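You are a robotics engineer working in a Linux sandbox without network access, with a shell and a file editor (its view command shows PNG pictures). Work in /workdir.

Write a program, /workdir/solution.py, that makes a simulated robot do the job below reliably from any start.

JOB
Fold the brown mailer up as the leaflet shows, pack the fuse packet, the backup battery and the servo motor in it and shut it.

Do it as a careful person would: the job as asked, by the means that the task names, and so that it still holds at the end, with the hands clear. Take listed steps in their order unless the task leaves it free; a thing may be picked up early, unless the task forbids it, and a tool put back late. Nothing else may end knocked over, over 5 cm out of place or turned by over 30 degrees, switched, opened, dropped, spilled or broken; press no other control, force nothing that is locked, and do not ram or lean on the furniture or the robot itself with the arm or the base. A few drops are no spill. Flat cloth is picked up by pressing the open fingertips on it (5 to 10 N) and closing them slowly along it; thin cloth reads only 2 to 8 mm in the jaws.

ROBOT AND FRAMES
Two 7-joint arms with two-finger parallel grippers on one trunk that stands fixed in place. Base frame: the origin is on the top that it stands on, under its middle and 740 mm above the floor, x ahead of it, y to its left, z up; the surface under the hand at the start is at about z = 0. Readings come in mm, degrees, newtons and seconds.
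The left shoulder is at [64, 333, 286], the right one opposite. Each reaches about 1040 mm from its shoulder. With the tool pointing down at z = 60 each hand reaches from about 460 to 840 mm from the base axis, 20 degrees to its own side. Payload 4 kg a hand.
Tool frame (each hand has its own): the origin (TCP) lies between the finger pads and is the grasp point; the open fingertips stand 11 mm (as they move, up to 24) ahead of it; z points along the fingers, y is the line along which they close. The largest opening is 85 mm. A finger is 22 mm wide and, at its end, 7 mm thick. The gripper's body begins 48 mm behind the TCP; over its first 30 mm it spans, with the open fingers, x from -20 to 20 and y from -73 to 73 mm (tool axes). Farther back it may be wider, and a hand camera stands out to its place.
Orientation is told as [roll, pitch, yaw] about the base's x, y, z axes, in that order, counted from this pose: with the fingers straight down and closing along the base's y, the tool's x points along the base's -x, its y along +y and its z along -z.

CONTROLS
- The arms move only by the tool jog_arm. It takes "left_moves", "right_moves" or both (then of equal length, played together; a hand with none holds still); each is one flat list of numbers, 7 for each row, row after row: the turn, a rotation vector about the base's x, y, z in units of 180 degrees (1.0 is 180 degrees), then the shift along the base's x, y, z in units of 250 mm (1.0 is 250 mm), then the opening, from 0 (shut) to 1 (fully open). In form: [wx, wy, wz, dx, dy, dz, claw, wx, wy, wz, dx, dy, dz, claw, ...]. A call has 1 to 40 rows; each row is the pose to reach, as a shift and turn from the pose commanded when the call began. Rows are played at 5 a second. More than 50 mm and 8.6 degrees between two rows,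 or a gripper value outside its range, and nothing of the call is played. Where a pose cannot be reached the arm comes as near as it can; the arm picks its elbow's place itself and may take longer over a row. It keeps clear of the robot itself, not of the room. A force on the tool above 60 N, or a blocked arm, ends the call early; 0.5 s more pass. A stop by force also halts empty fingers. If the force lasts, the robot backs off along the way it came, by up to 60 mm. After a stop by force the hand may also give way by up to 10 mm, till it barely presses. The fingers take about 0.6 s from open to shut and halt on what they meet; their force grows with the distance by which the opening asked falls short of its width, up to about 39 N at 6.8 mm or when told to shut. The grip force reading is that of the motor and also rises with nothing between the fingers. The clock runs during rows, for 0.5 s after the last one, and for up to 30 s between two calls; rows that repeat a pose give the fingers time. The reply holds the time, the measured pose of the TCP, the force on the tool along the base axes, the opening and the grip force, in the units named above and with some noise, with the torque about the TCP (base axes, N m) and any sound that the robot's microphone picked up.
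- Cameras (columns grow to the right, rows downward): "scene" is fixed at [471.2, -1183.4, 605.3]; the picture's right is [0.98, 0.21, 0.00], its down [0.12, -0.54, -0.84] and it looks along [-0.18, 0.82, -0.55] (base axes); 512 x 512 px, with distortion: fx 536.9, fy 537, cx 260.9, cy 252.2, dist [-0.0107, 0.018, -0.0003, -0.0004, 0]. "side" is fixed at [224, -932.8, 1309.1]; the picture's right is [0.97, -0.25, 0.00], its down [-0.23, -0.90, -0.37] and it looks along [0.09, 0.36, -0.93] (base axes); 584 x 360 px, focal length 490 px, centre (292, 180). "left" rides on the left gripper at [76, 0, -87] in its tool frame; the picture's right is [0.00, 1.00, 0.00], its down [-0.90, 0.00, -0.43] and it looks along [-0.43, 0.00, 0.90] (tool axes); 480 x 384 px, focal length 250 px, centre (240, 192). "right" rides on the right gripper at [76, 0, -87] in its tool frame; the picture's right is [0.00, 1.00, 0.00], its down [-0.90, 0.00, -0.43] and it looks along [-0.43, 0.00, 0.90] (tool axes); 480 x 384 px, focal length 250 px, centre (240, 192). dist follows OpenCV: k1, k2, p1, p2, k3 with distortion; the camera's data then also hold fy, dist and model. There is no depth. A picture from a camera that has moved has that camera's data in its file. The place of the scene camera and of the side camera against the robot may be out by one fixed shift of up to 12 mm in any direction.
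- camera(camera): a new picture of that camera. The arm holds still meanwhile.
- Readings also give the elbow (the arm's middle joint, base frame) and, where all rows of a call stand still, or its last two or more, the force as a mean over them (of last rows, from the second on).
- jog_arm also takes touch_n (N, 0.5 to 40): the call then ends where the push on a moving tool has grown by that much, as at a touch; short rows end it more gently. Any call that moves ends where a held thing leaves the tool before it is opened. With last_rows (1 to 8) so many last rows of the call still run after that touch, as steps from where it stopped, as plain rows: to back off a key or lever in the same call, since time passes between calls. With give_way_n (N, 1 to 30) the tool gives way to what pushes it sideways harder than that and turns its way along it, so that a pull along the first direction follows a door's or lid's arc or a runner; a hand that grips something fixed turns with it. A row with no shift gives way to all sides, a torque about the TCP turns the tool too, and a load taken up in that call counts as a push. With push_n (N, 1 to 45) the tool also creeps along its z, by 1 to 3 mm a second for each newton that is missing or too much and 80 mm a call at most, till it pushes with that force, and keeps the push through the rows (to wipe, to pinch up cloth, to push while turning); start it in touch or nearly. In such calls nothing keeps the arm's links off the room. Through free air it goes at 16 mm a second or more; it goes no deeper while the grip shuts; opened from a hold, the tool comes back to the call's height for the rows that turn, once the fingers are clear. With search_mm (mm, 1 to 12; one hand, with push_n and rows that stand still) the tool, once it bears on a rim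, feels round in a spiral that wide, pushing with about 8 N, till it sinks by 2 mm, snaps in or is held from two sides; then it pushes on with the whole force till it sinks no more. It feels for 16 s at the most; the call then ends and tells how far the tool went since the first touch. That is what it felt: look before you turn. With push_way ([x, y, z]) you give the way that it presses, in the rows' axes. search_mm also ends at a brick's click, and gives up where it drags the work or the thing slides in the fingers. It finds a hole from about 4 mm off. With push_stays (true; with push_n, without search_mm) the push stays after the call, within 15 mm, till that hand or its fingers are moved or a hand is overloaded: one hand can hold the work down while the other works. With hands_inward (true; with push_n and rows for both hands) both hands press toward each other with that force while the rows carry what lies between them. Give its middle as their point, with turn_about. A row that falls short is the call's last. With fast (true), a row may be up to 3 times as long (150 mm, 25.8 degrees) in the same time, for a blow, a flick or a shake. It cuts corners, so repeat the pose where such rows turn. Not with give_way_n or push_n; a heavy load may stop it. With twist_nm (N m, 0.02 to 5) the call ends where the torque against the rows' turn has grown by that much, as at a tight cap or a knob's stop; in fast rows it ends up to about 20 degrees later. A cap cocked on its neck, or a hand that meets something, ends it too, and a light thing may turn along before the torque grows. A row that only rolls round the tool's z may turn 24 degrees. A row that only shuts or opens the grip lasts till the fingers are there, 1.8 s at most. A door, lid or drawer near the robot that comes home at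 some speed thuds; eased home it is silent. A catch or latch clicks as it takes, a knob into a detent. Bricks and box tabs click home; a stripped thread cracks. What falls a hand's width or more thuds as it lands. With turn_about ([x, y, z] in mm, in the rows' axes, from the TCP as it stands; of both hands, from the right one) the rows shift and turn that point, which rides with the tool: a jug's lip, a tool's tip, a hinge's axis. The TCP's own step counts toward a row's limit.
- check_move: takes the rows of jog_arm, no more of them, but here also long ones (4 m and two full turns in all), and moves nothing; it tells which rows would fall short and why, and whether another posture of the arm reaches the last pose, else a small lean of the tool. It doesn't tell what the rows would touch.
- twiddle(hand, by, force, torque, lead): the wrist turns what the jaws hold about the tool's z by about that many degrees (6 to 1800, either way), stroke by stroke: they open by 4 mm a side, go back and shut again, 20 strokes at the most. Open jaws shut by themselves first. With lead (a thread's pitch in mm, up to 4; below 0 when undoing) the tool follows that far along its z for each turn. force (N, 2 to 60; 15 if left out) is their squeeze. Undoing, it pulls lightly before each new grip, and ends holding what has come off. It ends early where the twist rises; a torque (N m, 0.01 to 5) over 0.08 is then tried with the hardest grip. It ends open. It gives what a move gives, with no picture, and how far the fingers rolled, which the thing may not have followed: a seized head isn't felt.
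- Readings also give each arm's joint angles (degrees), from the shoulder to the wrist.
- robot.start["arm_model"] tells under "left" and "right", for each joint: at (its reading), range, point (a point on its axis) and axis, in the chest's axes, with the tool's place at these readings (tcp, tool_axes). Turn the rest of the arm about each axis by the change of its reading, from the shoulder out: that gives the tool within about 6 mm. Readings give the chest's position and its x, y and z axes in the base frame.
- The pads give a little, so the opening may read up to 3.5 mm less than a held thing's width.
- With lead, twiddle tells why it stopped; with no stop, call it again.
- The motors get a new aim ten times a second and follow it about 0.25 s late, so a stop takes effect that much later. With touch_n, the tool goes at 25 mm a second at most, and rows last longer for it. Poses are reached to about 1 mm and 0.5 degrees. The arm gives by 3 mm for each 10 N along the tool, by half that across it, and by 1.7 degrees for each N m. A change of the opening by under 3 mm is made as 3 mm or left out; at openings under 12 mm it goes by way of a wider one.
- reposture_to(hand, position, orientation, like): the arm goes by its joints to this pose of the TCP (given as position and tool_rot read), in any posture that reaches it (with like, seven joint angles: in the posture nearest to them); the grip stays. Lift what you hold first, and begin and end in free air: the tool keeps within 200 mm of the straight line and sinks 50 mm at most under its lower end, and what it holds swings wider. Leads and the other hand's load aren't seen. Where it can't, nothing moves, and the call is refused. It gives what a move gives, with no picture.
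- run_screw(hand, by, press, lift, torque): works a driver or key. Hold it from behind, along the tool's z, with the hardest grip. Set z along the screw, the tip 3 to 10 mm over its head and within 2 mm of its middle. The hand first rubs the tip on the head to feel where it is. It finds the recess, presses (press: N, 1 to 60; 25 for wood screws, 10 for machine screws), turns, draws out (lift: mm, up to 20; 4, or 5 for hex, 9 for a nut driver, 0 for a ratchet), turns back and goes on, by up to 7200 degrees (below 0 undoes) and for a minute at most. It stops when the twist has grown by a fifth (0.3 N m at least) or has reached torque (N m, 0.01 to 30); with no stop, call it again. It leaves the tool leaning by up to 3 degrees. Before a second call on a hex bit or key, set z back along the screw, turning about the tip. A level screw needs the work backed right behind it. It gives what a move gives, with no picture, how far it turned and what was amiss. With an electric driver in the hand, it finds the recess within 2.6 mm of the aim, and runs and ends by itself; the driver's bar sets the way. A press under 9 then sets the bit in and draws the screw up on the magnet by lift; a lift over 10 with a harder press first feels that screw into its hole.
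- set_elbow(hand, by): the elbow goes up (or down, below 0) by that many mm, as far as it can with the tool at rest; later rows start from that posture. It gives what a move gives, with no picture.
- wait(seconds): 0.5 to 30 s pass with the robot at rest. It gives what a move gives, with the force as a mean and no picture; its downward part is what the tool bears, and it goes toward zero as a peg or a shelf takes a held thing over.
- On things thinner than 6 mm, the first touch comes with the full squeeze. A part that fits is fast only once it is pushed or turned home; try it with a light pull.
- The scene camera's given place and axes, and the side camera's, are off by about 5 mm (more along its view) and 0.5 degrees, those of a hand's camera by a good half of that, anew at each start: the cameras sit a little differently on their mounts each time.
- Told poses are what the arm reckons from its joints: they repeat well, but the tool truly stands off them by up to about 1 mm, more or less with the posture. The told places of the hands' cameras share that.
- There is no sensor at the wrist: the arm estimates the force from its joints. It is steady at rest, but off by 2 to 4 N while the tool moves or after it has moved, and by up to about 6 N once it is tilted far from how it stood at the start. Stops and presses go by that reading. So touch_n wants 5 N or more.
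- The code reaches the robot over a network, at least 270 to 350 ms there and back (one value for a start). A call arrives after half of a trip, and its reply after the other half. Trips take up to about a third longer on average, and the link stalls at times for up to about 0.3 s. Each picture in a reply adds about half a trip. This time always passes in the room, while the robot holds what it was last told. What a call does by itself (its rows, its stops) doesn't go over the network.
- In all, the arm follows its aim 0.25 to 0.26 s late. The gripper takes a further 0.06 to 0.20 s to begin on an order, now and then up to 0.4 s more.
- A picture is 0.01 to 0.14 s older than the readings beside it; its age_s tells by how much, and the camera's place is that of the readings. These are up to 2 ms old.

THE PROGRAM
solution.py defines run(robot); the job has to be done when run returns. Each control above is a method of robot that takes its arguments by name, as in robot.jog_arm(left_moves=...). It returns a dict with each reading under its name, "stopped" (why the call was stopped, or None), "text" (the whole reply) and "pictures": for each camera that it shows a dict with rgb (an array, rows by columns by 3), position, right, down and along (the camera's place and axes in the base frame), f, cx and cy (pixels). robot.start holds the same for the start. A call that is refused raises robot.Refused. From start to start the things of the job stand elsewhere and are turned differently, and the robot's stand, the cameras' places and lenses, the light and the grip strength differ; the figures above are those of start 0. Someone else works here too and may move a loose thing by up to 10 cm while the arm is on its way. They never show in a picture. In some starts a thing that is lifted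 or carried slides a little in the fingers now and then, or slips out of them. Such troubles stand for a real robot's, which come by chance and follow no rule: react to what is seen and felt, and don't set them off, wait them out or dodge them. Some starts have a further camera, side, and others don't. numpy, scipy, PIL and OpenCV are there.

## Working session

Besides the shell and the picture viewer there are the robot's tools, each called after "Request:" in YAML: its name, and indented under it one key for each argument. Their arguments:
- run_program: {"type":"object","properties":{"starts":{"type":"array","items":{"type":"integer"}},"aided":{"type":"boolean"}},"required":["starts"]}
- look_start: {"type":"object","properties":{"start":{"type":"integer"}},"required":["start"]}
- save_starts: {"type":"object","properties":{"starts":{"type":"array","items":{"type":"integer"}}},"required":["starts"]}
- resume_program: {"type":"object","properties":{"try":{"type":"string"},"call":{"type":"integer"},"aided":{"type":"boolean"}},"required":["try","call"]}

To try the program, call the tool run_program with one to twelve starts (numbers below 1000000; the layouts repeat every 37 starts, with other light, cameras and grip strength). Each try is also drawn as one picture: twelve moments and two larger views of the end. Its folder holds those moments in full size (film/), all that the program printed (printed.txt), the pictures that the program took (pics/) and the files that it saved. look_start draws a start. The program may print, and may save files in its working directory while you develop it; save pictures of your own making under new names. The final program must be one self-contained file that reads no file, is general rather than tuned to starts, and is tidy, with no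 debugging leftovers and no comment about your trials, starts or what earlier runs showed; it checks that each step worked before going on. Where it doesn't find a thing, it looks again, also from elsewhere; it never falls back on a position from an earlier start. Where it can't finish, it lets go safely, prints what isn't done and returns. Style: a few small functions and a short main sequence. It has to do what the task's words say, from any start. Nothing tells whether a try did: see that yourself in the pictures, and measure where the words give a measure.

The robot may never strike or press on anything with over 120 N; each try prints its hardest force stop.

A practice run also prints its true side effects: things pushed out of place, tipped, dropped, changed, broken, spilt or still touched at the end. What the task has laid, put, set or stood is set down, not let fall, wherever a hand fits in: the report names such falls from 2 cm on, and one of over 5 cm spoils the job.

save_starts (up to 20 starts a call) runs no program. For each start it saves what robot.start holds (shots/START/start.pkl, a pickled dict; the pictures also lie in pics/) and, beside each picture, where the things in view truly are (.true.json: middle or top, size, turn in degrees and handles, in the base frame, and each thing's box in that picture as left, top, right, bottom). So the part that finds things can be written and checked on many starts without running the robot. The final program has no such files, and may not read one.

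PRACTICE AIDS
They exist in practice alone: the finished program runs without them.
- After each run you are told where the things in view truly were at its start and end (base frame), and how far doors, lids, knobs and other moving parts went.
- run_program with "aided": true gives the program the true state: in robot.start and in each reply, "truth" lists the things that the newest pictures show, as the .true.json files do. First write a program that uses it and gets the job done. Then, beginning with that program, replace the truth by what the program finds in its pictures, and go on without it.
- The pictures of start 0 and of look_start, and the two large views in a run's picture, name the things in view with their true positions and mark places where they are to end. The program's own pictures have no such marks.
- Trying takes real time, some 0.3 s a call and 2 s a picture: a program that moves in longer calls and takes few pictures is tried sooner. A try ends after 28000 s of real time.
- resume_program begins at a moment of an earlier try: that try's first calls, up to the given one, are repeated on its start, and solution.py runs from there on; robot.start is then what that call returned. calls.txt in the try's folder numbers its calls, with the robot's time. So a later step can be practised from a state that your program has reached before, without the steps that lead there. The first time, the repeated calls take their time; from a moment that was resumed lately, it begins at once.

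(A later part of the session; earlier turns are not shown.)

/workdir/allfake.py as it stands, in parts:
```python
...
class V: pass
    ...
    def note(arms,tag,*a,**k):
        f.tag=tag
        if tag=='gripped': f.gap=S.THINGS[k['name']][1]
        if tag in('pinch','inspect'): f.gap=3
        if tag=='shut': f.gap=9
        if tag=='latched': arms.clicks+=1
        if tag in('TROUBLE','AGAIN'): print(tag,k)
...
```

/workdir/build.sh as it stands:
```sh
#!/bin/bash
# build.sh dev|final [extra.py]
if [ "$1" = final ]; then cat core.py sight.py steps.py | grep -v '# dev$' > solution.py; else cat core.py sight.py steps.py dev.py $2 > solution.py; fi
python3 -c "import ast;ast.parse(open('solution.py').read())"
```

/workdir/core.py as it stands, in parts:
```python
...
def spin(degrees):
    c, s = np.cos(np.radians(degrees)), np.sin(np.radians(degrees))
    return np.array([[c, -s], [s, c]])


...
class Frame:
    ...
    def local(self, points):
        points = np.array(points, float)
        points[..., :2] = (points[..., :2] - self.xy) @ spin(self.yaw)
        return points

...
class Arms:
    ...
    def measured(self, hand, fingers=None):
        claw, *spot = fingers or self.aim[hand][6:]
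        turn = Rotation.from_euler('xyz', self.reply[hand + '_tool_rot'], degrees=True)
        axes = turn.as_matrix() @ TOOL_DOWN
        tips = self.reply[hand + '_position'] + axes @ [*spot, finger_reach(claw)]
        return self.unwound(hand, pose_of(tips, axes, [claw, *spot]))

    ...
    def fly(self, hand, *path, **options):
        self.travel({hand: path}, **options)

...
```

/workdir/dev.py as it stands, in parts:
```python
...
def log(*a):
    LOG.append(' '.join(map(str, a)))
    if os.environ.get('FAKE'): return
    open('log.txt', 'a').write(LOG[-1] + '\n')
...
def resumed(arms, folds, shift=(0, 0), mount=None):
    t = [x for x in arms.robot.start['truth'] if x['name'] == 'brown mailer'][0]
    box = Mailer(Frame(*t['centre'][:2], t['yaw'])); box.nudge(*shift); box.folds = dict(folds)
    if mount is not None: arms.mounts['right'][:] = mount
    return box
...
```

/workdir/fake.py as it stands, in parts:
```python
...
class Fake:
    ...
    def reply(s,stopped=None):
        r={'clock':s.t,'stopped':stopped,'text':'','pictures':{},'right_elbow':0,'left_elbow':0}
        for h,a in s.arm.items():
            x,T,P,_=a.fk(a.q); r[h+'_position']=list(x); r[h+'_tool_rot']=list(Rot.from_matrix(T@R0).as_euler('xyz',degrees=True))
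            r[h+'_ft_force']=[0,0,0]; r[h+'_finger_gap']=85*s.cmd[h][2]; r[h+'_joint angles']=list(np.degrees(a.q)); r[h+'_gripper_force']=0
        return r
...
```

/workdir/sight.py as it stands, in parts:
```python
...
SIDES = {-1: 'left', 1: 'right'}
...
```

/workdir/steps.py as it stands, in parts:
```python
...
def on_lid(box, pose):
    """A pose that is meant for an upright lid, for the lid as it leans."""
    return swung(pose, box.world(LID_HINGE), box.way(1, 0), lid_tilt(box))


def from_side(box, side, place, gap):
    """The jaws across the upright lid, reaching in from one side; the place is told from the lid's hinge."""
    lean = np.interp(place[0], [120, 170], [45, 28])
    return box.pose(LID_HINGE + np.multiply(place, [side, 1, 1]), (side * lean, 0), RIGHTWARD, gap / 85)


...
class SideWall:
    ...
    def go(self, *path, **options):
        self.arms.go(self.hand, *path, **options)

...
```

```bash
cd /workdir && sed -n 420,900p steps.py; cat dev.py; cat x1.py
```

```text
    hold, near = box.pose((-140, -15, 20), (-35, 0), RIGHTWARD), box.pose((-250, 0, 70), (-35, 0), RIGHTWARD)
    arms.fly('left', near, raised(hold, 20), hold)
    arms.pin('left', brace=box.way(0, 3))
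    if standing:
        arms.fly('right', raised(beside_lid(box), 120), tip(100, 280, 0))
    else:
        arms.fly('right', pad(200, 120, 8), pad(240, 30, 8), pad(240, 9, 8))
        table = arms.level('right')
        arms.go('right', pad(227, table, 8), step=3, rest=5, push_n=8, push_way=[*box.way(0, -1), 0])
        note(arms, 'edge', box, hand='right')  # dev
        box.nudge(0, np.clip(box.local(arms.aim['right'][:2])[1] - 287, -4, 4))
        arms.go('right', *map(edge, (*np.arange(1, 11, 1.5), *range(13, 35, 3))), rest=2)
        note(arms, 'c46', box, hand='right')  # dev
        arms.fly('right', pad(205, 115, 14), pad(228, 85, 14), pad(236, 50, 20), pad(234, table + 3, 25), step=20)
        note(arms, 'rested', box, hand='right')  # dev
        arms.go('right', *map(under, (*range(2, 21, 3), *range(25, 46, 5), *range(51, 76, 6), *range(82, 111, 7))))
        note(arms, 'p110', box, hand='right')  # dev
        arms.go('right', under(100), under(90), pad(0, 260, 10))
    arms.go('right', tip(150, 240, 25), tip(195, 170, 35), tip(175, 90, 40))
    arms.go('right', tip(120, 55, 40), tip(50, 46, 40), step=25)
    arms.go('right', tip(1.5, 46, 38), step=20, turn=6)
    arms.go('right', *map(arc, (100, 110, 120, 130, 140, 150, 158, 164)), step=12)
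    arms.wait(12)
    note(arms, 'over', box)  # dev
    arms.go('right', arc(135), arc(115), arc(95), tip(20, 55, 35), tip(90, 90, 30), step=20)
    arms.unpin('left', raised(hold, 20), near)
    arms.fly('right', tip(100, 180, 20), tip(100, 280, 0), raised(beside_lid(box), 120))
    box.folds.update({'front': 80, 'back': 87, 'lid': 14, 'left back ear': -18, 'right back ear': -18})
    inspect(arms, box, beside_lid, ['back', 'lid'])
    return box.folds['back'] > 76


# ---------------------------------------------------------------- ears and side walls

LID_HINGE, LID_LENGTH = np.array([0, 59.7, 64.5]), 111.6


def lid_tilt(box):
    return box.folds['back'] + box.folds['lid'] - 90


def on_lid(box, pose):
    """A pose that is meant for an upright lid, for the lid as it leans."""
    return swung(pose, box.world(LID_HINGE), box.way(1, 0), lid_tilt(box))


def from_side(box, side, place, gap):
    """The jaws across the upright lid, reaching in from one side; the place is told from the lid's hinge."""
    lean = np.interp(place[0], [120, 170], [45, 28])
    return box.pose(LID_HINGE + np.multiply(place, [side, 1, 1]), (side * lean, 0), RIGHTWARD, gap / 85)


def lean_lid(arms, box):
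    """Pinches the lid from the side and bends it back, so that its wings are out of the side walls' way."""
    def grip(tilt, gap=0, u=65):
        return swung(from_side(box, 1, (u, behind, 70), gap), box.world(LID_HINGE + [0, behind, 0]), box.way(1, 0), tilt)

    bring(arms, box, FOR_SIDES, beside_lid, ['back', 'lid'])
    tilt, behind = lid_tilt(box), polar(63, min(box.folds['back'], 86))[0]
    with front_held(arms, box, -1, 70):
        arms.fly('right', grip(tilt, 50, 170), grip(tilt, 50, 120), grip(tilt, 50))
        pinch(arms, 'right', grip(tilt))
        arms.go('right', *map(grip, np.linspace(tilt, -22, 8)), rest=20)
        note(arms, 'bent', box, hand='right')  # dev
        arms.fly('right', grip(-14), grip(-7), grip(-7, 34), grip(-7, 34, 120), grip(-7, 34, 170), step=25)
    box.folds.update({'back': 79, 'lid': 0})
    inspect(arms, box, beside_lid, ['back', 'lid'])
    leans = lid_tilt(box) < 3
    if leans:
        box.folds['lid'] = 0
    return leans


def fold_ears(arms, box, side):
    """Folds both ears of one side in, well past square."""
    hand = SIDES[side]
    ears = [hand + ' front ear', hand + ' back ear']

    def at(u, v, z, out=35, inward=0):
        return box.pose((side * u, wall * v, z), (side * out, -wall * inward))

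    def arc(fold):
        c, s = polar(1, fold)
        off, radius = 1.5 + 11 * abs(c) + 6 * abs(s), np.interp(fold, [30, 90], [43, 38])
        return at(95 + radius * c + off * s, 59 - radius * s + off * c, np.interp(fold, [110, 145], [15, 10]),
                  np.interp(fold, [45, 90], [45, 38]) if wall > 0 else 35, np.interp(fold, [80, 150], [0, 20]))

    bring(arms, box, FOR_SIDES, beside_lid)
    with front_held(arms, box, -side, 70):
        for wall in (-1, 1):
            arms.fly(hand, *([at(175, 0, 30, 37), at(175, 95, 25, 37), at(140, 90, 15, 45)] if wall > 0
                             else [at(140, 90, 100), at(138, 90, 15)]))
            arms.go(hand, *map(arc, (*range(0, 91, 15), *range(100, 155, 10), 155)), step=20, rest=10)
            note(arms, 'ear', box, hand=hand)  # dev
            arms.fly(hand, arc(135), arc(110), arc(85), at(150, 10, 30, 38), step=20)
        box.folds.update(dict.fromkeys(ears, 82))
        inspect(arms, box, lambda box: beside_wall(box, side), ears, hand, held=True)
    return min(box.folds[ear] for ear in ears) > 55


class SideWall:
    """The poses and strokes with which a hand rolls a side wall over the ears and into its slots.
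    Places are told by how far out from the wall's foot they are, and how high."""

    def __init__(self, arms, box, side):
        self.arms, self.box, self.side, self.hand = arms, box, side, SIDES[side]

    def jaws(self, out, z, lean=0, gap=0, spot=0):
        side = self.side
        return self.box.pose((side * (98 + out), -18, z), (side * lean, 0), FRONT, gap / 85, (0, side * spot))

    def pad(self, out, z, lean=5, gap=51):
        return self.jaws(out, z, lean, gap, -gap / 2)

    def astride(self, z, gap):
        """Astride the wall, and leaning so far that the palm meets its rim before the fingertips meet the floor."""
        return self.box.pose((self.side * (100 - max(gap, 10) / 2), 34, z), (0, -42), FRONT, gap / 85)

    def go(self, *path, **options):
        self.arms.go(self.hand, *path, **options)

    def curl(self):
        """Lifts the inner wall by its edge and curls it up on its own crease. The jaws narrow meanwhile,
        so that the idle finger doesn't get behind the ears."""
        arms, pad = self.arms, self.pad
        push = dict(push_n=9, push_way=[*self.box.way(-self.side, 0), 0])
        arms.fly(self.hand, pad(142, 130), pad(142, 9))
        table = arms.level(self.hand)
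        self.go(pad(128, table), step=3, rest=5, **push)
        self.go(raised(arms.aim[self.hand], 24), step=3, **push)
        self.go(*[pad(*polar(63, fold) + [66, table - np.interp(fold, [25, 90], [0, 10])],
                      gap=np.interp(fold, [35, 65], [51, 28])) for fold in range(35, 96, 10)], step=10)
        note(arms, 'curl', self.box, hand=self.hand)  # dev

    def swing(self):
        """Pinches the inner wall, swings the outer one up by it, and lets it go where it stays."""
        def grip(fold, gap=0, along=30):
            lean = np.interp(fold, [38, 82], [0, 14])
            return self.jaws(*polar(69, fold) + polar(along, 90 + lean) + [0, 2], -lean, gap)

        self.go(grip(0, 22), step=15)
        pinch(self.arms, self.hand, grip(0))
        self.go(*map(grip, (*range(10, 81, 10), 84)), rest=8)
        note(self.arms, 'swing', self.box, hand=self.hand)  # dev
        self.go(*map(grip, (72, 60, 50, 40)), grip(40, 24), grip(40, 24))
        self.arms.fly(self.hand, grip(40, 24, 90), step=25)
        note(self.arms, 'rest', self.box, hand=self.hand)  # dev

    def gather(self):
        """One finger pushes the wall upright while the other turns the inner wall down over the ears.
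        Tells whether all three layers are then between the jaws."""
        pad = self.pad
        self.arms.fly(self.hand, pad(140, 130, 20, 46), pad(140, 60, 42, 46), pad(115, 24, 42, 46), step=25)
        self.go(*[pad(out, z, 42, 46) for out, z in ((92, 25), (62, 39), (38, 49), (20, 52), (4, 52))], step=12)
        note(self.arms, 'up', self.box, hand=self.hand)  # dev
        self.go(pad(3, 46, 0, 49), pad(3, 31, 0, 39), pad(2, 19, 0, 26), step=8, turn=5)
        note(self.arms, 'down', self.box, hand=self.hand)  # dev
        self.go(self.jaws(-3, 12), step=8, rest=3)
        note(self.arms, 'shut', self.box, hand=self.hand)  # dev
        return 7 < self.arms.gap(self.hand) < 14

    def latch(self):
        """Presses the rim down with the palm, so that the tabs click into their slots."""
        arms, astride = self.arms, self.astride
        self.go(self.pad(2, 12, 0, 15), self.pad(2, 12, 0, 15), astride(27, 15), step=12)
        self.go(astride(27, 8))
        note(arms, 'astride', self.box, hand=self.hand)  # dev
        pressed = shifted(astride(5, 8), self.box.way(-12 * (self.side < 0), -10))      # the arm gives aslant
        for _ in range(4):
            clicks = arms.clicks
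            cut_short = arms.go(self.hand, pressed, step=4, rest=12, loaded=True, push_n=42, push_way=[0, 0, -1])
            if not cut_short or arms.clicks > clicks:
                break
        note(arms, 'latched', self.box, hand=self.hand, clicks=arms.clicks)  # dev
        arms.aim[self.hand] = raised(arms.aim[self.hand], 0 if cut_short else -25)

    def leave(self):
        self.go(with_claw(self.arms.aim[self.hand], .55), rest=2)
        self.arms.fly(self.hand, self.jaws(-3, 45, 0, 47), step=15)
        self.arms.fly(self.hand, self.jaws(0, 120, 0, 47), self.jaws(90, 150, 20, 47), step=25)


def roll_wall(arms, box, side):
    """Raises a side wall, turns its inner wall down over the ears and presses it home."""
    wall, hand = SideWall(arms, box, side), SIDES[side]
    creases = outer, _, inner = [f'{hand} {part}' for part in ('wall', 'rim', 'inner wall')]
    bring(arms, box, *((FOR_SIDES, beside_lid) if side > 0 else (FOR_LID, before_box)), [outer, inner])
    with front_held(arms, box, -side, 65):
        inspect(arms, box, lambda box: beside_wall(box, side), [outer, inner], hand, held=True)
        if box.folds[outer] < 25:
            if box.folds[inner] < 25:
                wall.curl()
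            else:
                arms.fly(hand, wall.jaws(90, 130, 0, 70), wall.jaws(90, 32, 0, 70))
            box.folds[inner] = 46
            wall.swing()
        box.folds.update(zip(creases, (45, 25, 65)))
        if wall.gather():
            wall.latch()
        wall.leave()


def lock_wall(arms, box, side, clicks):
    """Tells whether the side wall's tabs have clicked into their slots, and it stands by itself."""
    def stands():
        unlocked, locked = box.folds, {**box.folds, **dict.fromkeys([*parts, 'front', 'back'], 90)}
        box.folds = locked
        view = inspect(arms, box, before_box)
        note(arms, 'stands', margin=cover(view, box, locked) - cover(view, box, {**locked, parts[0]: 55}))  # dev
        box.folds = locked if looks_folded(view, box, parts[0], 55) else unlocked
        return box.folds is locked

    parts = [f'{SIDES[side]} {part}' for part in ('wall', 'rim', 'inner wall', 'front ear', 'back ear')]
    if arms.clicks > clicks and stands():
        return True
    roll_wall(arms, box, side)
    return arms.clicks > clicks and stands()


# ---------------------------------------------------------------- the lid

def fold_wing(arms, box, side):
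    """One finger backs the lid while the other folds the wing nearly flat on it."""
    hand = SIDES[side]
    wing = hand + ' wing'

    def jaws(u, front, back):
        return on_lid(box, from_side(box, side, (u, -(front + back) / 2, 48), front - back))

    bring(arms, box, FOR_LID, before_box)
    aside = box.pose((side * 180, -40, 205), (side * 15, 0), RIGHTWARD)
    arms.fly(hand, aside)
    with front_held(arms, box, -side, 45):
        arms.fly(hand, jaws(170, 40, -5), jaws(170, -28, -73), jaws(133, -28, -73))
        arms.go(hand, jaws(132, -5, -50), jaws(131, 20, -32), jaws(127, 42, -18), jaws(112, 50, -13),
                jaws(95, 44, -12), jaws(76, 33, -7), jaws(63, 19, -3), step=10)
        arms.go(hand, jaws(58, 8, -1.5), step=5, rest=15)
        squeezed = arms.gap(hand) < 15
        note(arms, 'wing', box, hand=hand)  # dev
        arms.fly(hand, jaws(63, 20, -8), jaws(78, 36, -10), jaws(125, 36, -10), jaws(170, 40, -5), step=25)
        arms.fly(hand, *straighten(box, side))
        folded = confirm(arms, box, hand, over_wing(box, side), wing, 96)
        arms.fly(hand, aside)
    return squeezed and folded


def straighten(box, side):
    """A way up that bends the wrist back in the plane of its arm."""
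    return [box.pose((side * 170, 20, 170), (side * 42, -side * 14), RIGHTWARD),
            box.pose((side * 170, 0, 200), (side * 14, -side * 4), RIGHTWARD)]


def fold_tuck(arms, box):
    """The left hand pinches the tuck from the side and rolls it forward."""
    crease = LID_HINGE + [0, 0, LID_LENGTH]

    def grip(fold, claw=0., u=60):
        pose = box.pose(crease + [-u, 0, 36], (-90, 0), RIGHTWARD, claw)
        return on_lid(box, swung(pose, box.world(crease), box.way(1, 0), fold))

    bring(arms, box, FOR_LID, before_box)
    with front_held(arms, box, 1, 45):
        arms.fly('left', box.pose((-130, 30, 215), (-43, 12), RIGHTWARD, .7), grip(0, .7, 105), grip(0, .7))
        arms.go('left', grip(0))
        arms.go('left', *map(grip, range(8, 129, 8)), rest=5)
        note(arms, 'tuck', box, hand='left')  # dev
        arms.go('left', *map(grip, range(120, 70, -8)))
        arms.fly('left', grip(72, .3), grip(72, .3, 105), grip(60, .3, 150), *straighten(box, -1))
    arms.fly('right', box.pose((170, -30, 225), (20, 0), RIGHTWARD))
    folded = confirm(arms, box, 'right', across_lid(box), 'tuck', 68)
    arms.fly('right', box.pose((150, -50, 200), (15, 0), RIGHTWARD))
    return folded


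def shut_lid(arms, box):
    """The left hand holds the box down by its rim. The right one takes lid and tuck between its open
    fingers, so that the tuck enters behind the front wall, and then presses the lid home."""
    def point(along, under, tilt):
        c, s = polar(1, tilt)
        return LID_HINGE + [25, -along * s - under * c, along * c - under * s]

    def hook(tilt, behind=0):
        back = point(np.interp(tilt, [20, 55], [90, 62]), -1.5 - behind, tilt)
        _, v, z = back - point(99.9, 33, tilt)
        gap = np.hypot(v, z)
        return box.pose(back, (0, -np.degrees(np.arctan2(z, v))), RIGHTWARD, gap / 85, (0, -gap / 2))

    def press(along, tilt, lean=0, gap=50):
        return box.pose(point(along, -1.5, tilt), (0, -lean), RIGHTWARD, gap / 85, (0, -gap / 2))

    bring(arms, box, FOR_LID, before_box if lid_tilt(box) < 10 else across_lid)
    aside, tilt = box.pose((-170, 0, 130), (-22, 0), -155), round(lid_tilt(box))
    arms.fly('left', aside, box.pose((-104, 15, 74), (-22, 0), -155))
    arms.pin('left', 20)
    box.folds.update({'back': 90, 'lid': 90, 'tuck': 90})
    if tilt < 55:
        arms.fly('right', raised(beside_lid(box), 80), raised(hook(tilt, 15), 75), step=30)
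        arms.go('right', hook(tilt, 15), hook(tilt + 4), step=15)
        note(arms, 'hooked', box, hand='right')  # dev
        arms.go('right', *map(hook, (*range(tilt + 9, 56, 5), 58, 61, 64, 67)))
        note(arms, 't67', box, hand='right')  # dev
        arms.go('right', press(70, 69, 8, 70), press(82, 74, 0, 60), press(90, 79), step=6)
    else:
        arms.fly('right', raised(press(90, 50), 60), press(90, 50))
    arms.go('right', press(95, 85), press(95, 91), press(95, 95), step=3.5, rest=10)
    note(arms, 'pressed', box, hand='right')  # dev
    arms.fly('right', press(95, 85), press(95, 50), step=8)
    arms.unpin('left', aside, RESTS['left'])
    view = inspect(arms, box, across_lid, ['lid'])
    box.folds['lid'] = scan(view, box, {**box.folds, 'lid': 90}, 'lid')
    note(arms, 'lid', lid=box.folds['lid'])  # dev
    return lid_tilt(box) > 86


# ---------------------------------------------------------------- the job

def clear_hands(arms):
    """Lets go, draws both hands back along their fingers, and takes them up and away."""
    def let_go(hand):
        pose = with_claw(raised(arms.measured(hand), 3), min(1, (arms.gap(hand) + 15) / 85))
        arms.go(hand, pose, rest=2)
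        way = -tool_of(pose)[1][:, 2] * np.interp(pose[2], [150, 250], [90, 0])
        arms.fly(hand, shifted(pose, way[:2], way[2]), step=25)

    def withdraw(hand):
        arms.fly(hand, at_least(arms.aim[hand], 260), step=25)
        arms.fly(hand, RESTS[hand])

    for action in (let_go, withdraw, withdraw):
        for hand in ('right', 'left'):
            with suppress(Unfinished, arms.robot.Refused):
                action(hand)


def insist(what, step, arms, *arguments):
    """Does a step until its own check passes."""
    reason = 'it would not stay'
    for _ in range(5):
        try:
            if step(arms, *arguments):
                return
        except (Unfinished, arms.robot.Refused) as trouble:
            reason = trouble
            note(arms, 'TROUBLE', what=what, why=str(trouble))  # dev
            clear_hands(arms)
            get_ready(arms)
        note(arms, 'AGAIN', what=what)  # dev
    raise Unfinished(f'{what}, and what follows ({reason})')


def do_job(arms):
    get_ready(arms)
    box, views = survey(arms)
    places = make_room(arms, views)
    insist('freeing the mailer', unsnag, arms, box)
    insist('raising the front wall', raise_front, arms, box)
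    insist('raising the back wall', raise_back, arms, box)
    insist('leaning the lid back', lean_lid, arms, box)
    for side in (-1, 1):
        insist(f'folding the {SIDES[side]} ears', fold_ears, arms, box, side)
    for side in (1, -1):
        insist(f'locking the {SIDES[side]} wall', lock_wall, arms, box, side, arms.clicks)
    for name in THINGS:
        insist(f'packing the {name}', pack, arms, box, name, places)
    get_ready(arms)
    insist('folding the right wing', fold_wing, arms, box, 1)
    insist('folding the tuck', fold_tuck, arms, box)
    insist('folding the left wing', fold_wing, arms, box, -1)
    insist('shutting the lid', shut_lid, arms, box)


def run(robot):
    robot = Logged(robot)  # dev
    arms = Arms(robot)
    try:
        do_job(arms)
    except (Unfinished, robot.Refused) as trouble:
        print('Not done:', trouble)
    clear_hands(arms)
    finish(arms)  # dev


import pickle, os
np.set_printoptions(precision=1, suppress=True, linewidth=200)
LOG = []; TRUTH = {}; SHORTS = []
def log(*a):
    LOG.append(' '.join(map(str, a)))
    if os.environ.get('FAKE'): return
    open('log.txt', 'a').write(LOG[-1] + '\n')
SHORT = lambda n: ''.join(w[0] for w in n.split()).upper() if n.count(' ') > 1 else n.split()[0]
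class Logged:
    def __init__(s, r): s.r = r; s.start = r.start; s.Refused = r.Refused; s.n = 0; s.truth = r.start.get('truth'); s.clock = r.start['clock']
    def __getattr__(s, name):
        f = getattr(s.r, name)
        def call(**k):
            rep = f(**k); s.n += 1; s.truth = rep.get('truth'); s.clock = rep.get('clock', s.clock)
            if 'left_elbow' in rep and not os.environ.get('FAKE'): open('joints.txt', 'a').write('%d %s\n' % (s.n, ' '.join('%s %s' % (np.round(rep[h + '_joint angles']).astype(int).tolist(), np.round(rep[h + '_elbow']).astype(int).tolist()) for h in ('left', 'right'))))
            extra = [l for l in rep['text'].split('\n') if l and not l.startswith(('clock', 'left_', 'right_', 'chest', 'left joints', 'right joints', 'stops so far'))]
            if extra and name != 'camera' and not ('touch_n' in k and 'changed by as much' in rep['text'] and len(extra) == 1): log('   #%d %s' % (s.n, name), [e[:170] for e in extra])
            return rep
        return call
def note(arms, tag, place=None, hand=None, view=None, guess=None, creases=None, **values):
    T = {x['name']: x for x in (arms.robot.truth or [])}; s = '#%d t%.0f %s' % (arms.robot.n, arms.robot.clock, tag)
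    t = T.get(values.get('name', 'brown mailer'))
    if t and place is not None: s += ' err%s' % np.r_[place.local(t['centre'][:2]), wrap(t['yaw'] - place.yaw, 180)].round(1) + (' tilt %s' % t['tilt'] if t.get('tilt') else '')
    elif place is not None: s += ' at%s' % np.r_[place.xy, place.yaw].round(1)
    s += ' ' + ' '.join('%s=%s' % (k, v if isinstance(v, str) else np.round(v, 2)) for k, v in values.items())
    if 'name' not in values: s += ' | ' + ' '.join('%s=%.0f' % (SHORT(n[13:]), x['now']) for n, x in sorted(T.items()) if n.startswith('brown mailer ') and abs(x.get('now', 0)) > 1.5)
    if hand:
        F = np.array(arms.reply[hand + '_ft_force'], float); F[:2] = F[:2] @ spin(place.yaw)
        s += ' | %s %s F%s gap %s J3 %.0f' % (hand[0], place.local(arms.measured(hand)[:3]).round(0).astype(int), F.round(0).astype(int), arms.gap(hand), arms.reply[hand + '_joint angles'][2])
        o = 'left' if hand == 'right' else 'right'
        if tag in ('edge', 'curl', 'upright', 'press', 'latched'): s += ' o%s' % place.local(arms.measured(o)[:3]).round(0).astype(int)
    log(s)
    if view is not None and not os.environ.get('FAKE'):
        pickle.dump(dict(pic=view.picture, mount=view.mount.copy(), truth=arms.robot.truth, tag=tag, creases=creases, values=values, place=place and (*place.xy, place.yaw),
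                         guess=guess and (*guess.xy, guess.yaw), folds=guess and dict(guess.folds)), open('v%03d.pkl' % arms.robot.n, 'wb'))
def finish(arms): log('end')

def resumed(arms, folds, shift=(0, 0), mount=None):
    t = [x for x in arms.robot.start['truth'] if x['name'] == 'brown mailer'][0]
    box = Mailer(Frame(*t['centre'][:2], t['yaw'])); box.nudge(*shift); box.folds = dict(folds)
    if mount is not None: arms.mounts['right'][:] = mount
    return box
EARS = {'front': 90, 'back': 82, 'lid': 10, 'left front ear': 82, 'left back ear': 80, 'right front ear': 82, 'right back ear': 80}

PATH = [(132, -5, -50), (131, 20, -32), (129, 31, -25), (127, 42, -18), (120, 46, -15), (112, 50, -13), (103, 47, -12), (95, 44, -12), (76, 33, -7), (63, 19, -3)]
DU = -2
def do_job(arms):
    box = resumed(arms, {'back': 90, 'lid': -2}, shift=(DU, 0))
    side, hand = -1, 'left'
    arms.aim['right'] = arms.measured('right', [0, 0, 0])
    def jaws(u, front, back):
        return on_lid(box, from_side(box, side, (u, -(front + back) / 2, 48), front - back))
    arms.fly(hand, jaws(170, 40, -5), jaws(170, -28, -73), jaws(133, -28, -73))
    for p in PATH:
        arms.go(hand, jaws(*p), step=10)
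        T = {x['name'][13:]: x for x in arms.robot.truth}
        log(p, {k: T[k]['now'] for k in ('lid', 'back wall', 'left lid wing') if k in T}, np.array(arms.reply['left_ft_force'][:2]) @ spin(box.yaw), box.local(T['']['centre'][:2]))
    arms.go(hand, jaws(58, 8, -1.5), step=5, rest=15)
    note(arms, 'wing', box, hand=hand)
    raise SystemExit
```

```bash
cd /workdir && . ./fn.sh; f 087_start51 240 330 200; cat fn.sh; cat ed.py; cat ov.py | head -40
```

```text
#241 t563 sight err[-8.5 4.5 0. ] name=servo motor score=0.8
#244 t569 gripped name=servo motor gap=36.0
 #245 jog_arm ['stopped in row 4 (right hand): the held thing left the tool; the commanded pose is now the measured one']
#245 t571 set name=servo motor gap=24.8 z=32.08
#249 t576 inspect err[1.6 0.6 0.1] share=0.93 | back=89 LFE=90 LIW=86 LWT=93 RIW=92 RWT=87
#249 t576 packed err[115.5 380.7 10. ] name=servo motor score=0.22
#249 t576 AGAIN what=packing the servo motor | back=89 LFE=90 LIW=86 LWT=93 RIW=92 RWT=87
#251 t578 inspect err[1.6 0.9 0.1] share=0.93 | back=89 LFE=90 LIW=86 LWT=93 RIW=92 RWT=87
#251 t578 packed err[-116.7 -154.5 10. ] name=servo motor score=0.22
#253 t582 sight err[-7.3 3.6 1. ] name=servo motor score=0.79
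#255 t584 sight err[-7.9 4.4 1. ] name=servo motor score=0.81
#258 t590 gripped name=servo motor gap=36.0
#260 t598 set name=servo motor gap=36.0 z=9.28
#264 t602 inspect err[1.7 1. 0.1] share=0.93 | back=89 LFE=90 LIW=86 LWT=93 RIW=92 RWT=87
#264 t602 packed err[ -9.1 -14.1 0. ] name=servo motor score=0.57
#269 t630 inspect err[1.4 1.4 0.1] share=0.93 | LFE=90 LIW=86 LWT=93 RIW=92 RWT=87
#272 t639 pinch gap=2.8 | back=89 LBE=90 LFE=90 LIW=86 LOW=90 LWT=93 RFE=90
#275 t650 wing err[ 1.7 -1.4 0.1] | LBE=90 LFE=90 LIW=87 LOW=90 LWT=93 lid=-2 RLW=171 RWT=87 | r [ 59 57 112] F[ 4 -2 -2] gap 9.6
#279 t656 confirm err[ 2.5 -2.1 0.1] margin=1893.03 | back=90 LBE=90 LFE=90 LIW=87 LOW=90 LWT=93 lid=-2 RLW=97
#283 t664 inspect err[1.5 1.5 1. ] share=0.94 | LFE=90 LIW=87 LWT=93 lid=-2 RIW=92 RLW=97 RWT=87
#285 t670 pinch gap=2.8 | back=90 LFE=90 lid=-2 RIW=92 RLW=97 ROW=90 RWT=87
#288 t684 tuck err[ 3.5 2.4 -1. ] | LLW=-8 LWT=92 lid=12 RIW=93 RLW=97 ROW=90 RWT=87 tuck=116 | l [-59 25 157] F[ 2 -8 6] gap 4.8
#294 t698 confirm err[3.6 1. 1. ] margin=507.66 | LBE=90 LFE=90 LIW=87 LOW=90 LWT=92 lid=-2 RLW=95 ROW=90 RWT=87 tuck=64
#297 t704 inspect err[2.3 1.6 0.5] share=0.93 | LFE=90 LIW=87 LWT=92 lid=-2 RIW=93 RLW=95 RWT=87 tuck=64
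#300 t712 pinch gap=2.8 | back=89 LFE=90 LIW=87 lid=-2 RIW=93 RLW=95 ROW=90 RWT=87
#303 t723 wing err[ 4.7 -0.3 -0.5] | LBE=90 LLW=13 LWT=92 RIW=93 ROW=90 RWT=87 tuck=64 | l [-59 57 113] F[-3 0 2] gap 9.2
#307 t729 confirm err[ 2.5 0.2 -0.5] margin=181.61 | back=90 LFE=90 LLW=24 RIW=93 RLW=94 ROW=90 RWT=86
#311 t737 inspect err[2.1 1. 0.2] share=0.92 | LFE=90 LIW=87 LLW=24 LOW=90 LWT=92 lid=-2 RLW=93 RWT=86 tuck=64
#313 t746 TROUBLE what=shutting the lid why=the fingers met nothing to bear on | back=90 LBE=90 LFE=90 LIW=87 LLW=29 LOW=90 LWT=92 lid=-2 RLW=93 tuck=64
#328 t772 AGAIN what=shutting the lid | LLW=29 RIW=93 RLW=93 ROW=90 RWT=86 tuck=64
#330 t776 inspect err[1.4 1.4 0.5] share=0.95 | LFE=90 LIW=87 LLW=29 LOW=90 LWT=92 RLW=93 RWT=86 tuck=64
f () 
{ 
    awk -v a=$2 -v b=$3 '{s=$1; sub("#","",s); if (s+0>=a && s+0<=b) print}' runs/$1/log.txt | sed -e 's/L[FB]E=[78][0-9] //g' -e 's/R[FB]E=\(89\|90\) //g' -e 's/front=\(89\|90\) //' -e 's/  */ /g' -e 's/ J3 [-0-9]*//' | cut -c1-${4:-200}
}
"""ed.py helpers for editing the sources"""
class File:
    def __init__(s,n): s.n=n; s.t=open(n).read()
    def rep(s,a,b):
        assert s.t.count(a)>=1,a
        s.t=s.t.replace(a,b); open(s.n,'w').write(s.t)
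"""overlay of the fit on pickled views: ov.py out.png cols scale file..."""
import sys, pickle, numpy as np, cv2, os
os.environ['FAKE']='1'
import solution as S, mont
def load(f):
    d=pickle.load(open(f,'rb')); d['view']=S.View(d['pic'],d['mount'].copy()); T={x['name']:x for x in d['truth'] or []}; d['T']=T
    if d['guess']: d['box']=S.Mailer(S.Frame(*d['guess'])); d['box'].folds=dict(d['folds'])
    return d
def draw(view,place,folds,k=2):
    im=cv2.resize(np.uint8(view.picture['rgb']),None,fx=k,fy=k,interpolation=cv2.INTER_CUBIC)
    if place is None: return im
    C=S.shape(place,folds)
    n,nrm,e,pl=view.outline(C,3); P=view.pixels((S.EDGE_POINTS@np.vstack(C))[n])
    for p,q,nn,a in zip(P,e,nrm,pl):
        ok=a>.45 and abs((p-q)@nn+view.mount[6])<1.5
        cv2.circle(im,tuple(np.int32((p+.5)*k)),2,(0,255,0) if ok else (255,0,0),-1)
    return im
if __name__=='__main__':
    ims=[];L=[]
    for f in sys.argv[4:]:
        d=load(f)
        if d['guess']:
            place,folds,share=S.measure(d['view'],d['box'],d['creases'],False); ims.append(draw(d['view'],place,folds)); L.append(f[5:]+' %.2f'%share)
        else: ims.append(draw(d['view'],None,None)); L.append(f[5:])
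    mont.montage(ims,sys.argv[1],int(sys.argv[2]),float(sys.argv[3]),labels=L)
```

```bash
cd /workdir && cat > x1.py <<'EOF'

PATH = [(132, -5, -50), (130, 18, -31), (124, 35, -18), (111, 43, -13), (95, 42, -12), (76, 33, -7), (63, 19, -3)]
DU, DV, SIDE = -8, 0, -1
def do_job(arms):
    box = resumed(arms, {'back': 90, 'lid': -2}, shift=(DU, DV))
    side, hand = SIDE, SIDES[SIDE]
    arms.aim[SIDES[-side]] = arms.measured(SIDES[-side], [0, 0, 0])
    def jaws(u, front, back):
        return on_lid(box, from_side(box, side, (u, -(front + back) / 2, 48), front - back))
    arms.fly(hand, jaws(170, 40, -5), jaws(170, -28, -73), jaws(133, -28, -73))
    for p in PATH:
        arms.go(hand, jaws(*p), step=10)
        T = {x['name'][13:]: x for x in arms.robot.truth}
        log(p, {k: T[k]['now'] for k in ('lid', 'back wall', hand + ' lid wing') if k in T}, np.array(arms.reply[hand + '_ft_force'][:2]) @ spin(box.yaw), box.local(T['']['centre'][:2]))
    arms.go(hand, jaws(58, 8, -1.5), step=5, rest=15)
    note(arms, 'wing', box, hand=hand)
    raise SystemExit
EOF
./build.sh dev x1.py
```

```text
(no output)
```

Request:
resume_program:
  try: "runs/087_start51"
  call: 300
  aided: true

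```text
start 51: the program ran to its end; ended at 730 s after 10 calls; force stops 0; side effects: spares mailer front is still touched; spares mailer lid is still touched; spares mailer left dust is still touched; picture: runs/089_start51/film.png
truly, at the start (base frame, mm): brown mailer middle [242.0, -384.0, 2.0], turned -37.0 degrees; fuse packet middle [429.0, -658.0, 9.0], turned 7.0 degrees; brown mailer inside top [245.0, -381.0, 3.0], turned -37.0 degrees; backup battery middle [511.0, -369.0, 9.0], turned -111.0 degrees; servo motor middle [329.0, -632.0, 9.0], turned -10.0 degrees; brown mailer right inner wall middle [401.0, -504.0, 2.0], turned to 0.0 degrees (shut 90.0, open 0.0); brown mailer right wall top middle [374.0, -483.0, 2.0], turned to 0.0 degrees (shut 90.0, open 0.0); brown mailer right outer wall middle [346.0, -462.0, 2.0], turned to -0.0 degrees (shut 90.0, open 0.0); brown mailer right back ear middle [391.0, -387.0, 2.0], turned to 0.0 degrees (shut 90.0, open 0.0); brown mailer right front ear middle [285.0, -526.0, 2.0], turned to -0.0 degrees (shut 90.0, open 0.0); brown mailer right lid wing middle [437.0, -309.0, 2.0], turned to 0.0 degrees (shut 90.0, open 0.0); leaflet middle [585.0, -159.0, 133.0], turned -47.0 degrees; brown mailer back wall middle [296.0, -313.0, 2.0], turned to -0.0 degrees (shut 90.0, open 0.0); brown mailer tuck flap middle [400.0, -176.0, 2.0], turned to -0.0 degrees (shut 90.0, open 0.0); brown mailer front wall middle [189.0, -454.0, 2.0], turned to 0.0 degrees (shut 90.0, open 0.0); brown mailer left lid wing middle [261.0, -176.0, 2.0], turned to 0.0 degrees (shut 90.0, open 0.0)
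truly, at the end (base frame, mm): brown mailer middle [413.0, -308.0, 2.0], turned -53.0 degrees; fuse packet middle [380.0, -264.0, 13.0], turned 37.0 degrees; brown mailer inside top [417.0, -305.0, 4.0], turned -53.0 degrees; backup battery middle [445.0, -347.0, 12.0], turned -142.0 degrees; servo motor middle [421.0, -303.0, 13.0], turned -144.0 degrees; brown mailer left lid wing middle [416.0, -226.0, 122.0], turned to 163.0 degrees (shut 90.0, open 0.0); brown mailer front wall middle [368.0, -343.0, 33.0], turned to 89.9 degrees (shut 90.0, open 0.0); brown mailer right wall top middle [471.0, -384.0, 65.0], turned to 86.5 degrees (shut 90.0, open 0.0); brown mailer right inner wall middle [469.0, -381.0, 34.0], turned to 92.8 degrees (shut 90.0, open 0.0); brown mailer right outer wall middle [473.0, -387.0, 33.0], turned to 89.6 degrees (shut 90.0, open 0.0); brown mailer left wall top middle [356.0, -232.0, 66.0], turned to 92.2 degrees (shut 90.0, open 0.0); brown mailer lid middle [461.0, -273.0, 121.0], turned to -1.4 degrees (shut 90.0, open 0.0); brown mailer left back ear middle [381.0, -213.0, 33.0], turned to 89.5 degrees (shut 90.0, open 0.0); brown mailer tuck flap middle [442.0, -288.0, 190.0], turned to 63.6 degrees (shut 90.0, open 0.0); brown mailer left inner wall middle [358.0, -235.0, 35.0], turned to 87.1 degrees (shut 90.0, open 0.0); brown mailer left outer wall middle [354.0, -229.0, 35.0], turned to 89.6 degrees (shut 90.0, open 0.0)
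truly, parts that move: brown mailer right inner wall turns from 90 (shut) to 0 (open) degrees: 0 at the start, 0 to 92.8 on the way, 92.8 at the end; brown mailer right wall top turns from 90 (shut) to 0 (open) degrees: 0 at the start, 0 to 86.7 on the way, 86.5 at the end; brown mailer right outer wall turns from 90 (shut) to 0 (open) degrees: -0 at the start, -0 to 89.6 on the way, 89.6 at the end; brown mailer right back ear turns from 90 (shut) to 0 (open) degrees: 0 at the start, 0 to 0 on the way, 0 at the end; brown mailer right front ear turns from 90 (shut) to 0 (open) degrees: -0 at the start, -0 to -0 on the way, -0 at the end; brown mailer right lid wing turns from 90 (shut) to 0 (open) degrees: 0 at the start, 0 to 94.9 on the way, 94.7 at the end; brown mailer back wall turns from 90 (shut) to 0 (open) degrees: -0 at the start, -0 to 89.6 on the way, 89.6 at the end; brown mailer tuck flap turns from 90 (shut) to 0 (open) degrees: -0 at the start, -0 to 63.8 on the way, 63.6 at the end
```

```bash
cd /workdir && cat runs/089_start51/log.txt | cut -c1-200; sed -i 's/^DU, DV, SIDE = .*/DU, DV, SIDE = 7, 3, -1/' x1.py && ./build.sh dev x1.py
```

```text
(132, -5, -50) {'lid': 1.1, 'back wall': 89.5, 'left lid wing': 5.4} [ 0.2 -0. ] [9.8 8.8]
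(130, 18, -31) {'lid': 1.2, 'back wall': 89.6, 'left lid wing': 25.6} [0.2 1.7] [7.1 7. ]
(124, 35, -18) {'back wall': 89.6, 'left lid wing': 42.8} [-0.6  1.2] [7.8 7.8]
(111, 43, -13) {'back wall': 89.6, 'left lid wing': 61.4} [-1.5 -0.6] [8.4 8.6]
(95, 42, -12) {'lid': 0.4, 'left lid wing': 79.6} [-0.2 -1.5] [10.4  9.6]
(76, 33, -7) {'lid': -1.9, 'left lid wing': 104.6} [-0.4 -1.1] [10.4  9.6]
(63, 19, -3) {'lid': -0.4, 'left lid wing': 134.8} [-3.  -2.1] [11.8  9.7]
   #9 jog_arm ['stopped in row 4 (left hand): the held thing left the tool; the commanded pose is now the measured one']
#10 t730 wing err[10.8  0.3 -1. ]  | front=90 LIW=87 LLW=163 LOW=90 LWT=92 RIW=93 RLW=95 ROW=90 RWT=86 tuck=64 | l [-59  59 113] F[-2 -2 -1] gap 10.0 J3 15
```

Request:
resume_program:
  try: "runs/087_start51"
  call: 300
  aided: true

```text
start 51: the program ran to its end; ended at 728 s after 9 calls; force stops 0; side effects: spares mailer front is still touched; spares mailer lid is still touched; spares mailer left dust is still touched; picture: runs/090_start51/film.png
truly, at the start (base frame, mm): brown mailer middle [242.0, -384.0, 2.0], turned -37.0 degrees; fuse packet middle [429.0, -658.0, 9.0], turned 7.0 degrees; brown mailer inside top [245.0, -381.0, 3.0], turned -37.0 degrees; backup battery middle [511.0, -369.0, 9.0], turned -111.0 degrees; servo motor middle [329.0, -632.0, 9.0], turned -10.0 degrees; brown mailer right inner wall middle [401.0, -504.0, 2.0], turned to 0.0 degrees (shut 90.0, open 0.0); brown mailer right wall top middle [374.0, -483.0, 2.0], turned to 0.0 degrees (shut 90.0, open 0.0); brown mailer right outer wall middle [346.0, -462.0, 2.0], turned to -0.0 degrees (shut 90.0, open 0.0); brown mailer right back ear middle [391.0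, -387.0, 2.0], turned to 0.0 degrees (shut 90.0, open 0.0); brown mailer right front ear middle [285.0, -526.0, 2.0], turned to -0.0 degrees (shut 90.0, open 0.0); brown mailer right lid wing middle [437.0, -309.0, 2.0], turned to 0.0 degrees (shut 90.0, open 0.0); leaflet middle [585.0, -159.0, 133.0], turned -47.0 degrees; brown mailer back wall middle [296.0, -313.0, 2.0], turned to -0.0 degrees (shut 90.0, open 0.0); brown mailer tuck flap middle [400.0, -176.0, 2.0], turned to -0.0 degrees (shut 90.0, open 0.0); brown mailer front wall middle [189.0, -454.0, 2.0], turned to 0.0 degrees (shut 90.0, open 0.0); brown mailer left lid wing middle [261.0, -176.0, 2.0], turned to 0.0 degrees (shut 90.0, open 0.0)
truly, at the end (base frame, mm): brown mailer middle [412.0, -306.0, 2.0], turned -52.0 degrees; fuse packet middle [377.0, -263.0, 12.0], turned 38.0 degrees; brown mailer inside top [415.0, -304.0, 3.0], turned -52.0 degrees; backup battery middle [444.0, -345.0, 12.0], turned -141.0 degrees; servo motor middle [419.0, -301.0, 12.0], turned -143.0 degrees; brown mailer left lid wing middle [418.0, -220.0, 121.0], turned to 172.0 degrees (shut 90.0, open 0.0); brown mailer front wall middle [366.0, -342.0, 33.0], turned to 89.6 degrees (shut 90.0, open 0.0); brown mailer lid middle [460.0, -268.0, 120.0], turned to -2.9 degrees (shut 90.0, open 0.0); brown mailer right wall top middle [471.0, -381.0, 65.0], turned to 86.7 degrees (shut 90.0, open 0.0); brown mailer right inner wall middle [468.0, -378.0, 34.0], turned to 92.7 degrees (shut 90.0, open 0.0); brown mailer right outer wall middle [473.0, -384.0, 33.0], turned to 89.6 degrees (shut 90.0, open 0.0); brown mailer left wall top middle [353.0, -231.0, 65.0], turned to 92.4 degrees (shut 90.0, open 0.0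); brown mailer tuck flap middle [444.0, -281.0, 190.0], turned to 63.7 degrees (shut 90.0, open 0.0); brown mailer left back ear middle [378.0, -211.0, 32.0], turned to 89.5 degrees (shut 90.0, open 0.0); brown mailer left inner wall middle [355.0, -234.0, 33.0], turned to 87.0 degrees (shut 90.0, open 0.0); brown mailer left outer wall middle [351.0, -229.0, 33.0], turned to 89.6 degrees (shut 90.0, open 0.0)
truly, parts that move: brown mailer right inner wall turns from 90 (shut) to 0 (open) degrees: 0 at the start, 0 to 92.7 on the way, 92.7 at the end; brown mailer right wall top turns from 90 (shut) to 0 (open) degrees: 0 at the start, 0 to 86.7 on the way, 86.7 at the end; brown mailer right outer wall turns from 90 (shut) to 0 (open) degrees: -0 at the start, -0 to 89.6 on the way, 89.6 at the end; brown mailer right back ear turns from 90 (shut) to 0 (open) degrees: 0 at the start, 0 to 0 on the way, 0 at the end; brown mailer right front ear turns from 90 (shut) to 0 (open) degrees: -0 at the start, -0 to -0 on the way, -0 at the end; brown mailer right lid wing turns from 90 (shut) to 0 (open) degrees: 0 at the start, 0 to 94.9 on the way, 94.9 at the end; brown mailer back wall turns from 90 (shut) to 0 (open) degrees: -0 at the start, -0 to 89.7 on the way, 89.5 at the end; brown mailer tuck flap turns from 90 (shut) to 0 (open) degrees: -0 at the start, -0 to 63.8 on the way, 63.7 at the end
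```

```bash
cd /workdir && cat runs/090_start51/log.txt | cut -c1-200; sed -i 's/^DU, DV, SIDE = .*/DU, DV, SIDE = 7, 4, 1/' x1.py && ./build.sh dev x1.py
```

```text
(132, -5, -50) {'lid': 1.1, 'back wall': 89.5, 'left lid wing': 3.4} [ 0.5 -0.5] [-5.8  5. ]
(130, 18, -31) {'lid': 1.1, 'back wall': 89.6, 'left lid wing': 28.4} [0. 2.] [-7.9  4. ]
(124, 35, -18) {'lid': 1.1, 'back wall': 89.7, 'left lid wing': 45.8} [-0.8  2. ] [-7.9  4. ]
(111, 43, -13) {'lid': 0.9, 'left lid wing': 70.2} [-1.9  0.8] [-5.8  5. ]
(95, 42, -12) {'lid': 0.8, 'left lid wing': 99.4} [-1.2  0.1] [-5.2  5.8]
(76, 33, -7) {'lid': 0.2, 'left lid wing': 130.0} [-0.6 -1.3] [-4.6  6.6]
(63, 19, -3) {'lid': -3.4, 'left lid wing': 152.2} [ 1.3 -1.3] [-4.6  6.6]
#9 t728 wing err[-6.4 -2.2  0. ]  | back=90 front=90 LIW=87 LLW=172 LOW=90 LWT=92 lid=-3 RIW=93 ROW=90 RWT=87 tuck=64 | l [-58  58 112] F[ 1 -3  0] gap 8.8 J3 13
```

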